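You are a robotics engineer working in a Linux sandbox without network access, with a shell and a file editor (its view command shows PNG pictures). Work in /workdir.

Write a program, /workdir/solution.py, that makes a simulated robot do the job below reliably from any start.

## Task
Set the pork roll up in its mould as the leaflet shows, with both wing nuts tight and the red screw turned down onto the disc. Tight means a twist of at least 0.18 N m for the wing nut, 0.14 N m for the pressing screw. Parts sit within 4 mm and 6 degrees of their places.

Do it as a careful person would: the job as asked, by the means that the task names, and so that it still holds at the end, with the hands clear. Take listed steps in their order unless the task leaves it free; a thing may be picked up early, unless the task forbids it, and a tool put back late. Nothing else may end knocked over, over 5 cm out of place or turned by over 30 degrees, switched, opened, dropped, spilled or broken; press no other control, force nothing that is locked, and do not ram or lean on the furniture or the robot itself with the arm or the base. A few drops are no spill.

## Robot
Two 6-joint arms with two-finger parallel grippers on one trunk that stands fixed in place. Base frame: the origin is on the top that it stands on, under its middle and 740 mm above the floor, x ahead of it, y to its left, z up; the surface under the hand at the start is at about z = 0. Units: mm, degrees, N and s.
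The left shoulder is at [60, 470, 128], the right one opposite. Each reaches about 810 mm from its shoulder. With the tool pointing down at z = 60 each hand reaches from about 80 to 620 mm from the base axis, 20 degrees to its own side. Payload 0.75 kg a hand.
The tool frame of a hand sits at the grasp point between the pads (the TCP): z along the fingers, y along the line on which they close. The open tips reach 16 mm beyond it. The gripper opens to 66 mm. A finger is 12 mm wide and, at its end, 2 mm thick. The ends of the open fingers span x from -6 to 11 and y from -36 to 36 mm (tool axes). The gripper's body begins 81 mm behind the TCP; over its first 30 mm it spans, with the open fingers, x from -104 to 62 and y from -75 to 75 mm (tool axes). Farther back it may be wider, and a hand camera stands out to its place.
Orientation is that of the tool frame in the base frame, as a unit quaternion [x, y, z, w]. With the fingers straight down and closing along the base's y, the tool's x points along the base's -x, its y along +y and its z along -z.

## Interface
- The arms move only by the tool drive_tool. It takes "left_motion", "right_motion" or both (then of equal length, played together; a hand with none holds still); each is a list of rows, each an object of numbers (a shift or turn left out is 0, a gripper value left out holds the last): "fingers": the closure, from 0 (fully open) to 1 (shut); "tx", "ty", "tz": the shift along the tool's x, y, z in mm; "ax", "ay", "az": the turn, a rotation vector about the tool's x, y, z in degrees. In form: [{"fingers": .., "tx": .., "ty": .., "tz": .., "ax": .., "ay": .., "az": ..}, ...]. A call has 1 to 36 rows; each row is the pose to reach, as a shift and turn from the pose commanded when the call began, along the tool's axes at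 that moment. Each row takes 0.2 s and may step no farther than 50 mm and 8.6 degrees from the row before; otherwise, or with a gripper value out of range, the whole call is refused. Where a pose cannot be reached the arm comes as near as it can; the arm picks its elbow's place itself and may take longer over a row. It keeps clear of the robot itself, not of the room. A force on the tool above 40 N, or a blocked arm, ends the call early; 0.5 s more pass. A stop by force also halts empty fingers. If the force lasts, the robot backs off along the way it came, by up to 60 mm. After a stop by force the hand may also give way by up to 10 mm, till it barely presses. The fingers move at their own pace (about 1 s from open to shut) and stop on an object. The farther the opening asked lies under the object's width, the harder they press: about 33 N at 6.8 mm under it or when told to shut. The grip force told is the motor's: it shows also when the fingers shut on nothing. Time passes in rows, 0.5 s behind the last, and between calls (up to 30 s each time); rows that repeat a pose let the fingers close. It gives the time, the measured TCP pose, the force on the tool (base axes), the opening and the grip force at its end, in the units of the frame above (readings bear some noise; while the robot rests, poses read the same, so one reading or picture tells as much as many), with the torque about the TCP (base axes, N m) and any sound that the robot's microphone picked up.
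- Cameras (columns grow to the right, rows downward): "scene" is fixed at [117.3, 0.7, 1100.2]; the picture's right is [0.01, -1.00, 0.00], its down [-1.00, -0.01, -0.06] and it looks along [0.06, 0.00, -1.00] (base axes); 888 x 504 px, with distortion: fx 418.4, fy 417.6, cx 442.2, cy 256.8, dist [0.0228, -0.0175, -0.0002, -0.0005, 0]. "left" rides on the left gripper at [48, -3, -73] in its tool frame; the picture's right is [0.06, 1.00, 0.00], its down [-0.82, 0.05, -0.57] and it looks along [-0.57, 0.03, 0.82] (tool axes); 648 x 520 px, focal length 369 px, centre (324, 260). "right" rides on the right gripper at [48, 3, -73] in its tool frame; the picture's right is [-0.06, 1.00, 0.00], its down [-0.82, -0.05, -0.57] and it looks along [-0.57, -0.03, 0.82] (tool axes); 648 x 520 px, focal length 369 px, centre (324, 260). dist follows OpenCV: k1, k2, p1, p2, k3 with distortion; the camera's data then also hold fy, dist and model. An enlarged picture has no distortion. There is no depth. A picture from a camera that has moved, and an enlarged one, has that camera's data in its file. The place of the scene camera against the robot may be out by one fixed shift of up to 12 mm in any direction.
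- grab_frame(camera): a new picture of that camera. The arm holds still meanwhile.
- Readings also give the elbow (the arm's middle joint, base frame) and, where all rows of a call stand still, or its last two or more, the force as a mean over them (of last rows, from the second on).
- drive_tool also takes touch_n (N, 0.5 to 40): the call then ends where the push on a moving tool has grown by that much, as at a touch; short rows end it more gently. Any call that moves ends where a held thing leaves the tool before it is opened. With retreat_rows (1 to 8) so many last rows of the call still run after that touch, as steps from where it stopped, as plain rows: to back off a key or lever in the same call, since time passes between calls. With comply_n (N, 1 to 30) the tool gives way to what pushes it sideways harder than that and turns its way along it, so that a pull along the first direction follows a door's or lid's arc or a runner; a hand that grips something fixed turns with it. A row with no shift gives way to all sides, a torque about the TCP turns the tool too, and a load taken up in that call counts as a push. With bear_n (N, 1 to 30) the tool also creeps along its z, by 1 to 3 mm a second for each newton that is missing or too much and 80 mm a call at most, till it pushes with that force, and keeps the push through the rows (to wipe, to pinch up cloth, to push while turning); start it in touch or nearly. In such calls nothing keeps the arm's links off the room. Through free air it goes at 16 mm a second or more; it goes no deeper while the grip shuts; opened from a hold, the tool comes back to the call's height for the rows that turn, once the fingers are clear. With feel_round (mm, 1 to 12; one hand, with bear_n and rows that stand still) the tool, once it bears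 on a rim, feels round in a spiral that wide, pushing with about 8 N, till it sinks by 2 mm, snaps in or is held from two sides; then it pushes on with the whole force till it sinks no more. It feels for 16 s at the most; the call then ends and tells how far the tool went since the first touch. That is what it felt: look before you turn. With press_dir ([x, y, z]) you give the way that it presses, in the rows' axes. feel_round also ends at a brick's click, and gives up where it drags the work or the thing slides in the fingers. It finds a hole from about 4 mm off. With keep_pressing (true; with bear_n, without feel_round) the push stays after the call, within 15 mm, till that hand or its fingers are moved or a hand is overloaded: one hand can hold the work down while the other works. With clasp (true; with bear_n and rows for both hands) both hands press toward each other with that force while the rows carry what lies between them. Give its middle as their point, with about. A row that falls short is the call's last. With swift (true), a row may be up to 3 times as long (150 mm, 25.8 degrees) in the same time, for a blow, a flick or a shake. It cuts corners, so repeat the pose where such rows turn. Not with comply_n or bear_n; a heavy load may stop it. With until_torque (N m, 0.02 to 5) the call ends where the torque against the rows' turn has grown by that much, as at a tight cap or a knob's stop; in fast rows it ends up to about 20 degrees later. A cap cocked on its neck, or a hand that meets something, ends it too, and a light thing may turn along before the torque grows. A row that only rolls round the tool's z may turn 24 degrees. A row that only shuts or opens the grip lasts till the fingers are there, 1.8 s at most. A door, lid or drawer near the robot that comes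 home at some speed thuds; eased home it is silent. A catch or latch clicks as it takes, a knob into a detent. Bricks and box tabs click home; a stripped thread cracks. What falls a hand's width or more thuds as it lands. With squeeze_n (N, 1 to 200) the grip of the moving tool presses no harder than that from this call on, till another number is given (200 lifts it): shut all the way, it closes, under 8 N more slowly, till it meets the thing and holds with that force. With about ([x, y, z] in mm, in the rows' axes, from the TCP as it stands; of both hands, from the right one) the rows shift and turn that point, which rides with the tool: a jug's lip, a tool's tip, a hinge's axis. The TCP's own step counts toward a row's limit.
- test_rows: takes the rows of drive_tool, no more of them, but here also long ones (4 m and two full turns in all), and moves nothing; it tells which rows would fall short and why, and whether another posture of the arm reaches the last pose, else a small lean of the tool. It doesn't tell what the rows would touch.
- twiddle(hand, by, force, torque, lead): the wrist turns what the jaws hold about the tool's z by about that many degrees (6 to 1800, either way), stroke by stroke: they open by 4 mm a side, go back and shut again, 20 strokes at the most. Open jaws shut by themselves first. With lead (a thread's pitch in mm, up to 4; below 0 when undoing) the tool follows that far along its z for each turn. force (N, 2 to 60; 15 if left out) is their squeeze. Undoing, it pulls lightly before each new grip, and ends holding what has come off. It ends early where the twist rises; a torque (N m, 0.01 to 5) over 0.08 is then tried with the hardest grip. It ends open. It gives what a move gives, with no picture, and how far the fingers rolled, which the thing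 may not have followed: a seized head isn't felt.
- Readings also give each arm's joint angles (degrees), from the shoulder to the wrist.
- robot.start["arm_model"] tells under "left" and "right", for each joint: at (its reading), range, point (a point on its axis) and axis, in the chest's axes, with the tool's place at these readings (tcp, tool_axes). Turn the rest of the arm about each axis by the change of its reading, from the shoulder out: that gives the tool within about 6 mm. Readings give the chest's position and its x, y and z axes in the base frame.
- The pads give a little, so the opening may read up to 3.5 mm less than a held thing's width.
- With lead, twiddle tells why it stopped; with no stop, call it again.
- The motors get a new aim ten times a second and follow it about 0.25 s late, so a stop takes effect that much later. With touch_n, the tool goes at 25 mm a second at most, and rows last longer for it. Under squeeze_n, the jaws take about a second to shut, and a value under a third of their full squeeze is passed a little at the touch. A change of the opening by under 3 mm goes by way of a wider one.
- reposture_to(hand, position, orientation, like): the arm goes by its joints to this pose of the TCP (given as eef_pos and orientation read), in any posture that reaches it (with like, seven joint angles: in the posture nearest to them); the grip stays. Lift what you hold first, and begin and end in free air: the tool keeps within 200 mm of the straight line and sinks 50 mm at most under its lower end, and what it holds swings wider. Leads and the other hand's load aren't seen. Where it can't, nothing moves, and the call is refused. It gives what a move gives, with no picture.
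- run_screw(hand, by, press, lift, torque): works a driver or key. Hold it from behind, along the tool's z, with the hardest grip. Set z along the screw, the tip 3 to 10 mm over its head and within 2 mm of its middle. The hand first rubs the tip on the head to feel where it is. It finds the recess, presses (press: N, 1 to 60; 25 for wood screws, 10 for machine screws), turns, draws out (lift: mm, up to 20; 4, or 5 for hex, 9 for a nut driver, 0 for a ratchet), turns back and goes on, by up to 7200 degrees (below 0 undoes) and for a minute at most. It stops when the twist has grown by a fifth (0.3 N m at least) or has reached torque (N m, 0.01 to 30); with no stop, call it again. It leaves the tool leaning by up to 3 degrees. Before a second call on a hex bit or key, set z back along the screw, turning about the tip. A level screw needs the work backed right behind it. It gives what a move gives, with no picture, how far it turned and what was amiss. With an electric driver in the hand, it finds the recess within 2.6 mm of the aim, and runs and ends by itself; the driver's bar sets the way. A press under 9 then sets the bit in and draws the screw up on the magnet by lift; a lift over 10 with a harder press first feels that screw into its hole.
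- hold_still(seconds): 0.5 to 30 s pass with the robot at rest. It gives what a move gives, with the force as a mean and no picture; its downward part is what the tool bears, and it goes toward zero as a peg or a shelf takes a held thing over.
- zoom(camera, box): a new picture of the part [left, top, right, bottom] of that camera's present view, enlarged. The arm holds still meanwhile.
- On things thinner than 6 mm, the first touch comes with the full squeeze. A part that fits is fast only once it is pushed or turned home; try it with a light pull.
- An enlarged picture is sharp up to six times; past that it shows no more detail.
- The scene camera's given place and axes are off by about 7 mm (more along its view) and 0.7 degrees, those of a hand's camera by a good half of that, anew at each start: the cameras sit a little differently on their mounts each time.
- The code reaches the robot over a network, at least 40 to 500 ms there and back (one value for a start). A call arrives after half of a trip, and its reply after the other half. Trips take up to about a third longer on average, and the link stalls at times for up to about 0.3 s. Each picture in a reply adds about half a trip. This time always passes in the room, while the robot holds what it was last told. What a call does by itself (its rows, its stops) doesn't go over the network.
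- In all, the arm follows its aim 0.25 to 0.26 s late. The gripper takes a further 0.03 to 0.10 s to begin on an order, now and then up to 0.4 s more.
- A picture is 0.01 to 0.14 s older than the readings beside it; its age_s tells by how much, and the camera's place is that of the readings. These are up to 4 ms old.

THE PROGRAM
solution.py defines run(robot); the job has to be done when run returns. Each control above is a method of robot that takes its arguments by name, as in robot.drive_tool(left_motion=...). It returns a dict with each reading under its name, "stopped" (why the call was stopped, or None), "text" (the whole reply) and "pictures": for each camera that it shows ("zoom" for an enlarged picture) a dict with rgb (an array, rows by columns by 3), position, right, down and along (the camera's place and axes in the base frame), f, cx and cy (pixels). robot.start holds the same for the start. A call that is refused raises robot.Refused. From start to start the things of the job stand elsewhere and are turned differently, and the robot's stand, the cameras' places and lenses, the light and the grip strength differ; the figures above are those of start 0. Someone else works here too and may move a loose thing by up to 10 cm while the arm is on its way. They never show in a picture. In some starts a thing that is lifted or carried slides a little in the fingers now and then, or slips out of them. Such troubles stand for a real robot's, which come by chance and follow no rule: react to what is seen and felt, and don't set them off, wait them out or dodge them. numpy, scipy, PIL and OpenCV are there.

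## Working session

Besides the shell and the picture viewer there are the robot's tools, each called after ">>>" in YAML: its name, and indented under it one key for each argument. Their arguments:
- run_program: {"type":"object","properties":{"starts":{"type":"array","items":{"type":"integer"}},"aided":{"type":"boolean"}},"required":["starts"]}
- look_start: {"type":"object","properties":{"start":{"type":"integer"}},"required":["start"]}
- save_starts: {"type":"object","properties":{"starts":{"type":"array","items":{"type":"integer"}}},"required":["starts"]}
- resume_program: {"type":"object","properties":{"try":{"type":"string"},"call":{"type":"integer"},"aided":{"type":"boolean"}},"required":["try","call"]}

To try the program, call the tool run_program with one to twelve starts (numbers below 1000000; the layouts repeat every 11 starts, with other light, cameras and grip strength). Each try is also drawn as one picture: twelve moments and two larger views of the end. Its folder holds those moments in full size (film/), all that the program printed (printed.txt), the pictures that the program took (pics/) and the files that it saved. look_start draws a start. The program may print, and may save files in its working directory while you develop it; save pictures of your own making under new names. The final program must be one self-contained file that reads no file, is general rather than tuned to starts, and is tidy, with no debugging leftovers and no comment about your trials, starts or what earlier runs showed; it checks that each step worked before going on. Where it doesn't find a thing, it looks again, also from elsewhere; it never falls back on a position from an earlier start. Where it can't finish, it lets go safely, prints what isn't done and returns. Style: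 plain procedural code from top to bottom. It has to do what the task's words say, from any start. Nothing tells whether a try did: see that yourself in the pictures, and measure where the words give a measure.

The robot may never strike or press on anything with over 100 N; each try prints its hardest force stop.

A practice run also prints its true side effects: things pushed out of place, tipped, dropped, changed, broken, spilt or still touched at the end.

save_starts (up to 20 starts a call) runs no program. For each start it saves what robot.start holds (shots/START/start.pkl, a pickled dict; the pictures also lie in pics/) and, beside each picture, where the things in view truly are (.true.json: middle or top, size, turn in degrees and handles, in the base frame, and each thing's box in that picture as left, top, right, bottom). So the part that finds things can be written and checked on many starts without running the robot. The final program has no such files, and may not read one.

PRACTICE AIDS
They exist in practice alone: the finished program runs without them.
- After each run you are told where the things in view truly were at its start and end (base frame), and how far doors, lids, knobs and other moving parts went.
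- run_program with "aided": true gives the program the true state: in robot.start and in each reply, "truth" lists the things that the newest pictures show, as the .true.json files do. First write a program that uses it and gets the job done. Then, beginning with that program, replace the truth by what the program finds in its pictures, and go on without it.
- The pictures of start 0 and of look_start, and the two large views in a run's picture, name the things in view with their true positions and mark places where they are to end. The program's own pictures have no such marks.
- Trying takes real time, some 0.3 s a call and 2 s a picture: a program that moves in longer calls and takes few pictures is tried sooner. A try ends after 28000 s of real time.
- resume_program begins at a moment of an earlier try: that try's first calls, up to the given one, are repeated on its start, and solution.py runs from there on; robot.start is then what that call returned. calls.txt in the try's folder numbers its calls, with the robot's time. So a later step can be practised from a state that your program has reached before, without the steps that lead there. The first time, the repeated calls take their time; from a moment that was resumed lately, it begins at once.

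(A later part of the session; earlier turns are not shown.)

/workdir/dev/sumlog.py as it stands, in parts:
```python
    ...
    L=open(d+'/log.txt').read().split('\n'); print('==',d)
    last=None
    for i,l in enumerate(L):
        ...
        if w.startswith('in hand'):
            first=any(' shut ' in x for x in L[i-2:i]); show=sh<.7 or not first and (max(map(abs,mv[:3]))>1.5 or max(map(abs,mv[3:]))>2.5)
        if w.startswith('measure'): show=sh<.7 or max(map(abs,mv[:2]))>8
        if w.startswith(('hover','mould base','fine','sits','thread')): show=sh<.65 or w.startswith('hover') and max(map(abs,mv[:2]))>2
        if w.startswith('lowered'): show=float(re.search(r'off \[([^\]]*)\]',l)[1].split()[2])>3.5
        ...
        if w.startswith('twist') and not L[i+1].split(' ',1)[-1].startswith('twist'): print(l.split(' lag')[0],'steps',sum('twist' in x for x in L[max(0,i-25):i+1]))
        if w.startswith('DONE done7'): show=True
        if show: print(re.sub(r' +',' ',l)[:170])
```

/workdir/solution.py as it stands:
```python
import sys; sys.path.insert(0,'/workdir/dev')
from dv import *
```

>>> run_program:
  starts: [41,52,53,54,55,56,57,58,59,60,61,62]
  aided: true

```text
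start 41: the program ran to its end; ended at 1072 s after 601 calls; force stops 0; side effects: none; picture: runs/044_start41/film.png
truly, at the start (base frame, mm): mould tube middle [347.0, 191.0, 55.0], turned -100.0 degrees; wrapped pork roll middle [155.0, 209.0, 50.0], turned -103.0 degrees; pressing disc middle [183.0, 352.0, 13.0], turned -52.0 degrees; mould crossbar middle [129.0, -119.0, 5.0], turned -113.0 degrees; wing nut middle [317.0, -93.0, 12.0], turned -81.0 degrees; wing nut middle [299.0, -223.0, 12.0], turned -68.0 degrees; pressing screw middle [134.0, -259.0, 44.0], turned -62.0 degrees; mould base middle [240.0, 40.0, 83.0], turned -90.0 degrees; screw block middle [134.0, -259.0, 18.0], turned -62.0 degrees; leaflet middle [679.0, 108.0, 133.0], turned -81.0 degrees
truly, at the end (base frame, mm): mould tube middle [241.0, 40.0, 70.0], turned -131.0 degrees; wrapped pork roll middle [242.0, 39.0, 65.0], turned -103.0 degrees; pressing disc middle [242.0, 40.0, 128.0], turned -53.0 degrees; mould crossbar middle [242.0, 42.0, 152.0], turned -91.0 degrees; wing nut middle [243.0, 97.0, 169.0], turned -116.0 degrees; wing nut middle [240.0, -15.0, 169.0], turned 24.0 degrees; pressing screw middle [242.0, 42.0, 178.0], turned 146.0 degrees; screw block middle [133.0, -260.0, 18.0], turned -62.0 degrees
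The pork roll is set up in its mould; both wing nuts and the pressing screw are tight.

start 52: the program ran to its end; ended at 1337 s after 656 calls; force stops 0; side effects: none; picture: runs/044_start52/film.png
truly, at the start (base frame, mm): mould tube middle [347.0, 191.0, 55.0], turned -100.0 degrees; wrapped pork roll middle [155.0, 209.0, 50.0], turned -103.0 degrees; pressing disc middle [183.0, 352.0, 13.0], turned -52.0 degrees; mould crossbar middle [129.0, -119.0, 5.0], turned -113.0 degrees; wing nut middle [317.0, -93.0, 12.0], turned -81.0 degrees; wing nut middle [299.0, -223.0, 12.0], turned -68.0 degrees; pressing screw middle [134.0, -259.0, 44.0], turned -62.0 degrees; mould base middle [240.0, 40.0, 83.0], turned -90.0 degrees; screw block middle [134.0, -259.0, 18.0], turned -62.0 degrees; leaflet middle [679.0, 108.0, 133.0], turned -81.0 degrees
truly, at the end (base frame, mm): mould tube middle [242.0, 40.0, 70.0], turned -130.0 degrees; wrapped pork roll middle [243.0, 38.0, 65.0], turned -102.0 degrees; pressing disc middle [243.0, 40.0, 128.0], turned -99.0 degrees; mould crossbar middle [243.0, 42.0, 152.0], turned -90.0 degrees; wing nut middle [242.0, 97.0, 169.0], turned -129.0 degrees; wing nut middle [241.0, -15.0, 169.0], turned 4.0 degrees; pressing screw middle [243.0, 42.0, 178.0], turned 143.0 degrees; screw block middle [134.0, -260.0, 18.0], turned -62.0 degrees
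The pork roll is set up in its mould; both wing nuts and the pressing screw are tight.

start 53: the program ran to its end; ended at 1146 s after 634 calls; force stops 0; side effects: none; picture: runs/044_start53/film.png
truly, at the start (base frame, mm): mould tube middle [215.0, 201.0, 55.0], turned -116.0 degrees; wrapped pork roll middle [95.0, 298.0, 50.0], turned -125.0 degrees; pressing disc middle [219.0, 327.0, 13.0], turned -90.0 degrees; mould crossbar middle [164.0, -129.0, 5.0], turned -57.0 degrees; wing nut middle [312.0, -129.0, 12.0], turned -94.0 degrees; wing nut middle [344.0, -225.0, 12.0], turned -64.0 degrees; pressing screw middle [246.0, -320.0, 44.0], turned -103.0 degrees; mould base middle [240.0, 40.0, 83.0], turned -90.0 degrees; screw block middle [246.0, -320.0, 18.0], turned -103.0 degrees; leaflet middle [668.0, 85.0, 133.0], turned -84.0 degrees
truly, at the end (base frame, mm): mould tube middle [241.0, 39.0, 70.0], turned -131.0 degrees; wrapped pork roll middle [241.0, 37.0, 65.0], turned -171.0 degrees; pressing disc middle [240.0, 38.0, 128.0], turned -121.0 degrees; mould crossbar middle [242.0, 39.0, 152.0], turned -91.0 degrees; wing nut middle [242.0, 95.0, 169.0], turned 66.0 degrees; wing nut middle [240.0, -17.0, 169.0], turned 42.0 degrees; pressing screw middle [242.0, 39.0, 178.0], turned 144.0 degrees; screw block middle [246.0, -321.0, 18.0], turned -103.0 degrees
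The pork roll is set up in its mould; both wing nuts and the pressing screw are tight.

start 54: the program ran to its end; ended at 1124 s after 629 calls; force stops 0; side effects: none; picture: runs/044_start54/film.png
truly, at the start (base frame, mm): mould tube middle [235.0, 260.0, 55.0], turned -88.0 degrees; wrapped pork roll middle [120.0, 316.0, 50.0], turned -75.0 degrees; pressing disc middle [311.0, 422.0, 13.0], turned -99.0 degrees; mould crossbar middle [157.0, -157.0, 5.0], turned -61.0 degrees; wing nut middle [358.0, -136.0, 12.0], turned -76.0 degrees; wing nut middle [269.0, -161.0, 12.0], turned -77.0 degrees; pressing screw middle [178.0, -370.0, 44.0], turned -63.0 degrees; mould base middle [240.0, 40.0, 83.0], turned -90.0 degrees; screw block middle [178.0, -370.0, 18.0], turned -63.0 degrees; leaflet middle [707.0, 24.0, 133.0], turned -89.0 degrees
truly, at the end (base frame, mm): mould tube middle [240.0, 40.0, 70.0], turned -103.0 degrees; pressing disc middle [240.0, 40.0, 128.0], turned -144.0 degrees; mould crossbar middle [239.0, 40.0, 152.0], turned -90.0 degrees; wing nut middle [240.0, 96.0, 169.0], turned 79.0 degrees; wing nut middle [240.0, -16.0, 169.0], turned 21.0 degrees; pressing screw middle [239.0, 40.0, 178.0], turned 145.0 degrees; screw block middle [178.0, -371.0, 18.0], turned -63.0 degrees
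The pork roll is set up in its mould; both wing nuts and the pressing screw are tight.

start 55: the program ran to its end; ended at 1549 s after 768 calls; force stops 0; side effects: none; picture: runs/044_start55/film.png
truly, at the start (base frame, mm): mould tube middle [361.0, 149.0, 55.0], turned -126.0 degrees; wrapped pork roll middle [143.0, 337.0, 50.0], turned -74.0 degrees; pressing disc middle [248.0, 297.0, 13.0], turned -60.0 degrees; mould crossbar middle [333.0, -76.0, 5.0], turned -85.0 degrees; wing nut middle [251.0, -142.0, 12.0], turned -112.0 degrees; wing nut middle [162.0, -237.0, 12.0], turned -79.0 degrees; pressing screw middle [193.0, -375.0, 44.0], turned -128.0 degrees; mould base middle [240.0, 40.0, 83.0], turned -90.0 degrees; screw block middle [193.0, -375.0, 18.0], turned -128.0 degrees; leaflet middle [706.0, -51.0, 133.0], turned -91.0 degrees
truly, at the end (base frame, mm): mould tube middle [241.0, 40.0, 70.0], turned -141.0 degrees; wrapped pork roll middle [241.0, 41.0, 65.0], turned -105.0 degrees; pressing disc middle [241.0, 41.0, 128.0], turned -75.0 degrees; mould crossbar middle [243.0, 40.0, 152.0], turned 89.0 degrees; wing nut middle [243.0, 96.0, 169.0], turned 73.0 degrees; wing nut middle [241.0, -16.0, 169.0], turned 50.0 degrees; pressing screw middle [243.0, 40.0, 178.0], turned 115.0 degrees; screw block middle [193.0, -375.0, 18.0], turned -128.0 degrees
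Trouble: the right hand was stopped on its way: stopped in row 8 (right hand): the held thing left the tool; the commanded pose is now the measured one.
Trouble: the crossbar is not in the fingers.
The pork roll is set up in its mould; both wing nuts and the pressing screw are tight.

start 56: the program ran to its end; ended at 1201 s after 696 calls; force stops 0; side effects: none; picture: runs/044_start56/film.png
truly, at the start (base frame, mm): mould tube middle [127.0, 236.0, 55.0], turned -84.0 degrees; wrapped pork roll middle [349.0, 295.0, 50.0], turned -63.0 degrees; pressing disc middle [217.0, 463.0, 13.0], turned -72.0 degrees; mould crossbar middle [91.0, -161.0, 5.0], turned -64.0 degrees; wing nut middle [243.0, -140.0, 12.0], turned -104.0 degrees; wing nut middle [215.0, -222.0, 12.0], turned -91.0 degrees; pressing screw middle [366.0, -249.0, 44.0], turned -112.0 degrees; mould base middle [240.0, 40.0, 83.0], turned -90.0 degrees; screw block middle [366.0, -249.0, 18.0], turned -112.0 degrees
truly, at the end (base frame, mm): mould tube middle [243.0, 40.0, 70.0], turned -69.0 degrees; wrapped pork roll middle [245.0, 40.0, 65.0], turned -93.0 degrees; pressing disc middle [243.0, 39.0, 128.0], turned -133.0 degrees; mould crossbar middle [242.0, 40.0, 152.0], turned -91.0 degrees; wing nut middle [244.0, 96.0, 169.0], turned -107.0 degrees; wing nut middle [242.0, -16.0, 169.0], turned 37.0 degrees; pressing screw middle [242.0, 40.0, 178.0], turned -37.0 degrees; screw block middle [364.0, -249.0, 18.0], turned -112.0 degrees
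The pork roll is set up in its mould; both wing nuts and the pressing screw are tight.

start 57: the program ran to its end; ended at 1284 s after 643 calls; force stops 0; side effects: none; picture: runs/044_start57/film.png
truly, at the start (base frame, mm): mould tube middle [319.0, 184.0, 55.0], turned -108.0 degrees; wrapped pork roll middle [192.0, 337.0, 50.0], turned -81.0 degrees; pressing disc middle [273.0, 343.0, 13.0], turned -105.0 degrees; mould crossbar middle [179.0, -195.0, 5.0], turned -100.0 degrees; wing nut middle [252.0, -103.0, 12.0], turned -54.0 degrees; wing nut middle [249.0, -283.0, 12.0], turned -89.0 degrees; pressing screw middle [336.0, -234.0, 44.0], turned -94.0 degrees; screw block middle [336.0, -234.0, 18.0], turned -94.0 degrees; mould base middle [240.0, 40.0, 83.0], turned -90.0 degrees; leaflet middle [691.0, 83.0, 133.0], turned -90.0 degrees
truly, at the end (base frame, mm): mould tube middle [244.0, 40.0, 70.0], turned -139.0 degrees; wrapped pork roll middle [244.0, 39.0, 65.0], turned -105.0 degrees; pressing disc middle [244.0, 41.0, 128.0], turned -150.0 degrees; mould crossbar middle [243.0, 40.0, 152.0], turned -91.0 degrees; wing nut middle [244.0, 96.0, 169.0], turned -112.0 degrees; wing nut middle [242.0, -16.0, 169.0], turned 30.0 degrees; pressing screw middle [243.0, 40.0, 178.0], turned 145.0 degrees; screw block middle [335.0, -235.0, 18.0], turned -94.0 degrees
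The pork roll is set up in its mould; both wing nuts and the pressing screw are tight.

start 58: the program ran to its end; ended at 1128 s after 612 calls; force stops 0; side effects: none; picture: runs/044_start58/film.png
truly, at the start (base frame, mm): mould tube middle [131.0, 139.0, 55.0], turned -92.0 degrees; wrapped pork roll middle [191.0, 346.0, 50.0], turned -76.0 degrees; pressing disc middle [329.0, 401.0, 13.0], turned -76.0 degrees; mould crossbar middle [85.0, -59.0, 5.0], turned -96.0 degrees; wing nut middle [153.0, -152.0, 12.0], turned -98.0 degrees; wing nut middle [340.0, -181.0, 12.0], turned -127.0 degrees; pressing screw middle [368.0, -357.0, 44.0], turned -57.0 degrees; mould base middle [240.0, 40.0, 83.0], turned -90.0 degrees; screw block middle [368.0, -357.0, 18.0], turned -57.0 degrees; leaflet middle [712.0, -52.0, 133.0], turned -89.0 degrees
truly, at the end (base frame, mm): mould tube middle [241.0, 39.0, 70.0], turned -77.0 degrees; wrapped pork roll middle [242.0, 38.0, 65.0], turned -120.0 degrees; pressing disc middle [242.0, 38.0, 128.0], turned -121.0 degrees; mould crossbar middle [240.0, 39.0, 152.0], turned -91.0 degrees; wing nut middle [242.0, 95.0, 169.0], turned 81.0 degrees; wing nut middle [240.0, -17.0, 169.0], turned 39.0 degrees; pressing screw middle [240.0, 39.0, 178.0], turned -49.0 degrees; screw block middle [367.0, -357.0, 18.0], turned -57.0 degrees
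The pork roll is set up in its mould; both wing nuts and the pressing screw are tight.

start 59: the program ran to its end; ended at 1117 s after 639 calls; force stops 0; side effects: none; picture: runs/044_start59/film.png
truly, at the start (base frame, mm): mould tube middle [348.0, 158.0, 55.0], turned -122.0 degrees; wrapped pork roll middle [145.0, 249.0, 50.0], turned -92.0 degrees; pressing disc middle [139.0, 352.0, 13.0], turned -75.0 degrees; mould crossbar middle [131.0, -204.0, 5.0], turned -70.0 degrees; wing nut middle [339.0, -206.0, 12.0], turned -81.0 degrees; wing nut middle [200.0, -354.0, 12.0], turned -83.0 degrees; pressing screw middle [314.0, -455.0, 44.0], turned -117.0 degrees; mould base middle [240.0, -60.0, 83.0], turned -90.0 degrees; leaflet middle [698.0, -21.0, 133.0], turned -85.0 degrees; screw block middle [314.0, -455.0, 18.0], turned -117.0 degrees
truly, at the end (base frame, mm): mould tube middle [238.0, -63.0, 70.0], turned -140.0 degrees; wrapped pork roll middle [239.0, -64.0, 65.0], turned -79.0 degrees; pressing disc middle [238.0, -63.0, 128.0], turned 87.0 degrees; mould crossbar middle [239.0, -62.0, 152.0], turned -92.0 degrees; wing nut middle [240.0, -6.0, 169.0], turned 18.0 degrees; wing nut middle [237.0, -118.0, 169.0], turned 17.0 degrees; pressing screw middle [239.0, -62.0, 178.0], turned 39.0 degrees; screw block middle [313.0, -455.0, 18.0], turned -117.0 degrees
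The pork roll is set up in its mould; both wing nuts and the pressing screw are tight.

start 60: the program ran to its end; ended at 1398 s after 658 calls; force stops 0; side effects: none; picture: runs/044_start60/film.png
truly, at the start (base frame, mm): mould tube middle [312.0, 210.0, 55.0], turned -71.0 degrees; wrapped pork roll middle [100.0, 301.0, 50.0], turned -77.0 degrees; pressing disc middle [322.0, 395.0, 13.0], turned -72.0 degrees; mould crossbar middle [162.0, -197.0, 5.0], turned -116.0 degrees; wing nut middle [330.0, -152.0, 12.0], turned -109.0 degrees; wing nut middle [365.0, -239.0, 12.0], turned -106.0 degrees; pressing screw middle [262.0, -351.0, 44.0], turned -93.0 degrees; mould base middle [240.0, 40.0, 83.0], turned -90.0 degrees; screw block middle [262.0, -351.0, 18.0], turned -93.0 degrees; leaflet middle [676.0, -62.0, 133.0], turned -99.0 degrees
truly, at the end (base frame, mm): mould tube middle [242.0, 40.0, 70.0], turned -100.0 degrees; wrapped pork roll middle [243.0, 40.0, 65.0], turned 27.0 degrees; pressing disc middle [242.0, 39.0, 128.0], turned -132.0 degrees; mould crossbar middle [243.0, 40.0, 152.0], turned -90.0 degrees; wing nut middle [241.0, 96.0, 169.0], turned 81.0 degrees; wing nut middle [242.0, -16.0, 169.0], turned 32.0 degrees; pressing screw middle [243.0, 40.0, 178.0], turned 84.0 degrees; screw block middle [261.0, -353.0, 18.0], turned -94.0 degrees
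The pork roll is set up in its mould; both wing nuts and the pressing screw are tight.

start 61: the program ran to its end; ended at 1150 s after 649 calls; force stops 0; side effects: none; picture: runs/044_start61/film.png
truly, at the start (base frame, mm): mould tube middle [144.0, 241.0, 55.0], turned -126.0 degrees; wrapped pork roll middle [323.0, 215.0, 50.0], turned -94.0 degrees; pressing disc middle [223.0, 373.0, 13.0], turned -86.0 degrees; mould crossbar middle [197.0, -195.0, 5.0], turned -93.0 degrees; wing nut middle [145.0, -97.0, 12.0], turned -68.0 degrees; wing nut middle [288.0, -164.0, 12.0], turned -104.0 degrees; pressing screw middle [263.0, -372.0, 44.0], turned -130.0 degrees; mould base middle [240.0, 40.0, 83.0], turned -90.0 degrees; screw block middle [263.0, -372.0, 18.0], turned -130.0 degrees; leaflet middle [671.0, 141.0, 133.0], turned -87.0 degrees
truly, at the end (base frame, mm): mould tube middle [248.0, 38.0, 70.0], turned -131.0 degrees; wrapped pork roll middle [249.0, 38.0, 65.0], turned -128.0 degrees; pressing disc middle [247.0, 37.0, 128.0], turned -137.0 degrees; mould crossbar middle [247.0, 39.0, 152.0], turned -95.0 degrees; wing nut middle [253.0, 94.0, 169.0], turned -96.0 degrees; wing nut middle [242.0, -18.0, 169.0], turned 11.0 degrees; pressing screw middle [247.0, 39.0, 178.0], turned -40.0 degrees; screw block middle [262.0, -374.0, 18.0], turned -130.0 degrees
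The pork roll is set up in its mould; both wing nuts and the pressing screw are tight.

start 62: the program ran to its end; ended at 1387 s after 718 calls; force stops 0; side effects: none; picture: runs/044_start62/film.png
truly, at the start (base frame, mm): mould tube middle [183.0, 245.0, 55.0], turned -86.0 degrees; wrapped pork roll middle [135.0, 340.0, 50.0], turned -125.0 degrees; pressing disc middle [330.0, 458.0, 13.0], turned -72.0 degrees; mould crossbar middle [117.0, -96.0, 5.0], turned -82.0 degrees; wing nut middle [348.0, -41.0, 12.0], turned -98.0 degrees; wing nut middle [294.0, -255.0, 12.0], turned -79.0 degrees; pressing screw middle [167.0, -222.0, 44.0], turned -90.0 degrees; mould base middle [240.0, 40.0, 83.0], turned -90.0 degrees; screw block middle [167.0, -222.0, 18.0], turned -90.0 degrees; leaflet middle [688.0, -15.0, 133.0], turned -89.0 degrees
truly, at the end (base frame, mm): mould tube middle [241.0, 38.0, 70.0], turned -88.0 degrees; wrapped pork roll middle [241.0, 36.0, 65.0], turned 161.0 degrees; pressing disc middle [241.0, 37.0, 128.0], turned -133.0 degrees; mould crossbar middle [242.0, 39.0, 152.0], turned -91.0 degrees; wing nut middle [240.0, -17.0, 169.0], turned 22.0 degrees; wing nut middle [242.0, 95.0, 169.0], turned 96.0 degrees; pressing screw middle [242.0, 39.0, 178.0], turned -35.0 degrees; screw block middle [167.0, -224.0, 18.0], turned -90.0 degrees
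Trouble: the nut is not in the fingers.
The pork roll is set up in its mould; both wing nuts and the pressing screw are tight.
```

```bash
cd /workdir; sed -i "s/        if w.startswith('twist') and.*/        if w.startswith('twist') and not L[i+1].split(' ',1)[-1].startswith('twist'): tw.append(w.split()[1])/; s/    last=None/    tw=[]/; s/if w.startswith('DONE done7'): show=True/if w.startswith('DONE done7'): print('twists',*tw)\n        if w.startswith(('SHORT','stand up')) or w.startswith('plan') and not w.endswith('None'): show=True/; s/show=sh<.7 or not first and (max(map(abs,mv\[:3\]))>1.5 or max(map(abs,mv\[3:\]))>2.5)/show=sh<.6 or not first and (max(map(abs,mv[:3]))>4 or max(map(abs,mv[3:]))>8)/; s/show=sh<.65 or w.startswith('hover')/show=sh<.58 or w.startswith('hover')/" dev/sumlog.py; python3 dev/sumlog.py runs/044_start* | cut -c1-150
```

```text
== runs/044_start41
[140] shut right pos [ 128.22 -119.43 18.61] off [-0.21 -2.65 -1.34] [-0.04 0.58 -0.07] F [-0.1 2.4 0.2] T [ 0.28 -0.02 0.01] open 27.5 32.4 q6 15.0
[596] sits screw view 596 share 0.10 39 moved [-2.24 2.94 0.02 0.02 0.02 56.85] at [241.89 45.62 141.72] tilt 0.02
twists 0.250 0.258 0.214
== runs/044_start52
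[135] in hand (kept 0.63) disc view 135 share 0.86 162 moved [-0.49 -0.07 5.08 -0.1 -0.35 -0. ] at [235.81 42.53 123.67] tilt 1.30
[379] in hand (kept 0.21) nut view 379 share 0.83 71 moved [-0.01 0. 7.13 0.49 -0.06 -0.02] at [ 294.32 -221.54 16.51] tilt 0.15
[390] pulled 4 right pos [240.45 -11.54 195.52] off [0.01 1.06 4.31] [ 0.17 0.15 -0.01] F [ -3.7 -10. -4.4] T [ 0.13 -0.11 -0.04] open 16.5 32.7 q6 16
twists 0.256 0.264 0.232
== runs/044_start53
twists 0.276 0.270 0.242
== runs/044_start54
[154] lowered right pos [233.92 41.47 185.17] off [-1.93 -0.21 7.63] [ 0.08 -1.13 -0.19] F [ 4.3 11.4 5.4] T [-0.34 0.02 0.02] open 27.5 33.2 q6 -20.2
[193] measure nut view 193 share 0.00 75 moved [ 0. 0. -0. -0. 0. 0.] at [110.41 93.06 -0.06] tilt 0.00
[196] measure nut view 196 share 0.00 68 moved [ 0. 0. -0. -0. 0. 0.] at [110.41 93.06 -0.06] tilt 0.00
twists 0.264 0.266 0.222
== runs/044_start55
[144] STOP drive_tool stopped in row 8 (right hand): the held thing left the tool; the commanded pose is now the measured one
[144] TROUBLE the right hand was stopped on its way: stopped in row 8 (right hand): the held thing left the tool; the commanded pose is now the measur
[172] TROUBLE the crossbar is not in the fingers
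[173] STOP drive_tool stopped in row 2 (right hand): the held thing left the tool; the commanded pose is now the measured one
[218] lowered right pos [237.69 41.25 186.83] off [0.95 0.37 7.36] [ 0.27 -1.08 0.12] F [1.6 5.7 9.1] T [-0.51 0.06 0. ] open 28.0 33.0 q6 -19.0
twists 0.288 0.240 0.204
== runs/044_start56
[140] lowered right pos [237.46 45.2 185.57] off [ 2.04 -0.51 7.78] [ 0.62 -1.14 0.31] F [ 4.6 14.9 7.3] T [-0.31 0.17 -0.01] open 27.7 26.8 q6 -23.5
[163] lowered right pos [238.37 43.16 185.7 ] off [ 1.57 -0.96 7.58] [ 0.37 -0.91 0.08] F [ 5. 15.1 6.4] T [-0.41 0.14 0.05] open 27.7 26.7 q6 -24.2
[189] lowered right pos [238.61 44.45 185.5 ] off [0.53 0.74 7.38] [ 0.51 -1.4 -0.07] F [ 5.6 14.4 7.2] T [-0.42 0.1 0.04] open 27.7 27.1 q6 -24.3
twists 0.290 0.276 0.256
== runs/044_start57
[370] in hand (kept 0.35) nut view 370 share 0.88 81 moved [ 0.03 0.14 0.37 0.22 -0.58 8.28] at [235.6 94.5 180.98] tilt 0.72
[529] shut right pos [ 334.19 -226.64 76.95] off [-0.2 -0.32 -2.59] [-0.2 -0.37 0.14] F [-1.5 -1.3 1. ] T [ 0.2 -0.04 0.01] open 14.2 25.0 q6 148.7
twists 0.278 0.252 0.220
== runs/044_start58
[58] in hand (kept 0.40) tube view 58 share 0.58 259 moved [-1.2 -0.08 1.18 -0.24 0.27 -0. ] at [123.97 140.99 -1.13] tilt 0.25
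[185] pulled 6 right pos [234.63 -13.53 185.94] off [-1.56 0.05 2.91] [ 0.16 -0.33 -0.11] F [-0.6 -2.4 -3.2] T [ 0.2 -0.02 0.01] open 15.4 28.2 q6 161
[186] pulled 8 right pos [235.32 -13.94 189.33] off [-0.86 -0.35 6.3 ] [-0.08 -0.25 0.2 ] F [ 1. 5.5 -1.9] T [-0.01 -0.05 -0.04] open 15.4 27.3 q6 161
[190] in hand (kept 0.09) nut view 190 share 0.45 75 moved [-3.77 -0.04 0.25 0.1 -0.89 2.85] at [232.42 -15.96 179.73] tilt 0.90
twists 0.256 0.250 0.220
== runs/044_start59
[56] in hand (kept 0.80) tube view 56 share 0.56 264 moved [ 0.13 -0.24 0.7 -0.06 0.25 -0. ] at [353.08 157.23 -0.25] tilt 0.42
[526] sits nut view 526 share 0.39 54 moved [ 2.18 -2.52 -0.01 -0.04 -0.01 -73.35] at [ 238.15 -120.8 156.99] tilt 0.04
twists 0.250 0.248 0.234
== runs/044_start60
twists 0.254 0.262 0.236
== runs/044_start61
[134] measure crossbar view 134 share 0.00 132 moved [ 0. 0. -0. 0. 0. 0.] at [ 195.25 -191.94 -0.22] tilt 0.01
[137] measure crossbar view 137 share 0.00 130 moved [ 0. 0. -0. 0. 0. 0.] at [ 195.25 -191.94 -0.22] tilt 0.01
[194] pulled 4 right pos [241.08 -14.3 187.52] off [-0.04 0.17 4.5 ] [-0.08 0.09 -0.04] F [-0.8 -2.5 -4.5] T [ 0.24 -0.05 0. ] open 16.7 30.0 q6 164.0
[198] in hand (kept 0.26) nut view 198 share 0.86 76 moved [ -1.21 -0.34 -0.08 -0.1 -0.66 -10.46] at [238.54 -13.69 180.95] tilt 0.76
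[395] shut left pos [139.3 -92.34 16.32] off [-3.51 0.3 -2.3 ] [ 0.08 -0.29 0.4 ] F [ 1.2 -9.4 8. ] T [ 0.23 0.13 -0.01] open 16.8 30.2 q6 -166.3
twists 0.270 0.282 0.218
== runs/044_start62
[132] measure crossbar view 132 share 0.04 126 moved [ 2.35 -0.45 0. -0. 0. 1.01] at [117.32 -97.44 -0.12] tilt 0.00
[136] measure crossbar view 136 share 1.00 176 moved [ 76.16 3.7 -0.02 -0.01 -0. 179.74] at [103.76 -20.05 -0.15] tilt 0.01
[178] in hand (kept 0.08) nut view 178 share 0.83 71 moved [ 0.17 0.33 4.49 0.35 0.47 -0.36] at [348.15 -44.97 18.3 ] tilt 0.77
[179] TROUBLE the nut is not in the fingers
[180] STOP drive_tool stopped in row 1 (right hand): the held thing left the tool; the commanded pose is now the measured one
[250] pulled 4 left pos [243.78 93.03 187.13] off [ 1.4 -0.24 4.09] [-0.05 0.15 -0.14] F [ 0.8 -0.7 -2.8] T [ 0.1 -0.01 0. ] open 17.2 33.2 q6 -162.5
[254] in hand (kept 0.52) nut view 254 share 0.86 86 moved [-0.36 -0.5 0.52 0.07 -0.21 -9.46] at [244.91 96.07 175.91] tilt 1.03
twists 0.276 0.290 0.232
```

```bash
cd /workdir; ls; ls src dev; wc -l src/*; cat dev/build.py
```

```text
dev
old
pics
runs
shots
solution.py
src
start0
v
dev:
D.pkl
__pycache__
build.py
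creep.py
drops.py
dv.py
ed.py
ex1.py
kin0.py
lib0.py
obs.pkl
obs2.pkl
sheet.py
sumlog.py
t1.py
t10.py
t11.py
t12.py
t13.py
t14.py
t15.py
t16.py
t17.py
t18.py
t19.py
t2.py
t20.py
t21.py
t22.py
t23.py
t3.py
t30.py
t31.py
t4.py
t40.py
t41.py
t42.py
t43.py
t44.py
t45.py
t46.py
t47.py
t5.py
t6.py
t7.py
t8.py
t9.py
vis0.py
whole.py

src:
a_head.py
b2_parts.py
b_shapes.py
c_fit.py
d_arm.py
e_look.py
e_mfind.py
f_handle.py
f_mould.py
g_take.py
h_turn.py
i_run.py
   78 src/a_head.py
   58 src/b2_parts.py
   48 src/b_shapes.py
  135 src/c_fit.py
  284 src/d_arm.py
  154 src/e_look.py
  216 src/e_mfind.py
  142 src/f_handle.py
   80 src/f_mould.py
  296 src/g_take.py
  123 src/h_turn.py
  125 src/i_run.py
 1739 total
import glob,re,ast,sys
FILES=sorted(glob.glob('/workdir/src/*.py'))
FILES=[f for f in FILES if not f.endswith('b2_parts.py')]; FILES.insert(2,'/workdir/src/b2_parts.py')
text=''.join(open(f).read() for f in FILES)
lines=text.split('\n'); tree=ast.parse(text); drop=set()
def hook(e):
    if isinstance(e,ast.IfExp): return hook(e.body)
    return isinstance(e,ast.Call) and isinstance(e.func,ast.Name) and e.func.id in ('note','state','log','save')
for n in ast.walk(tree):
    if isinstance(n,ast.Expr) and hook(n.value): drop|=set(range(n.lineno-1,n.end_lineno))
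out='\n'.join(l for i,l in enumerate(lines) if i not in drop)
out=re.sub(r'\n+(# -{20,})',r'\n\n\n\1',out).rstrip('\n')+'\n'
compile(out,'solution.py','exec'); assert 'DV.' not in out
open(sys.argv[1] if len(sys.argv)>1 else '/workdir/solution.py','w').write(out); print(len(out.split('\n')),'lines')
```

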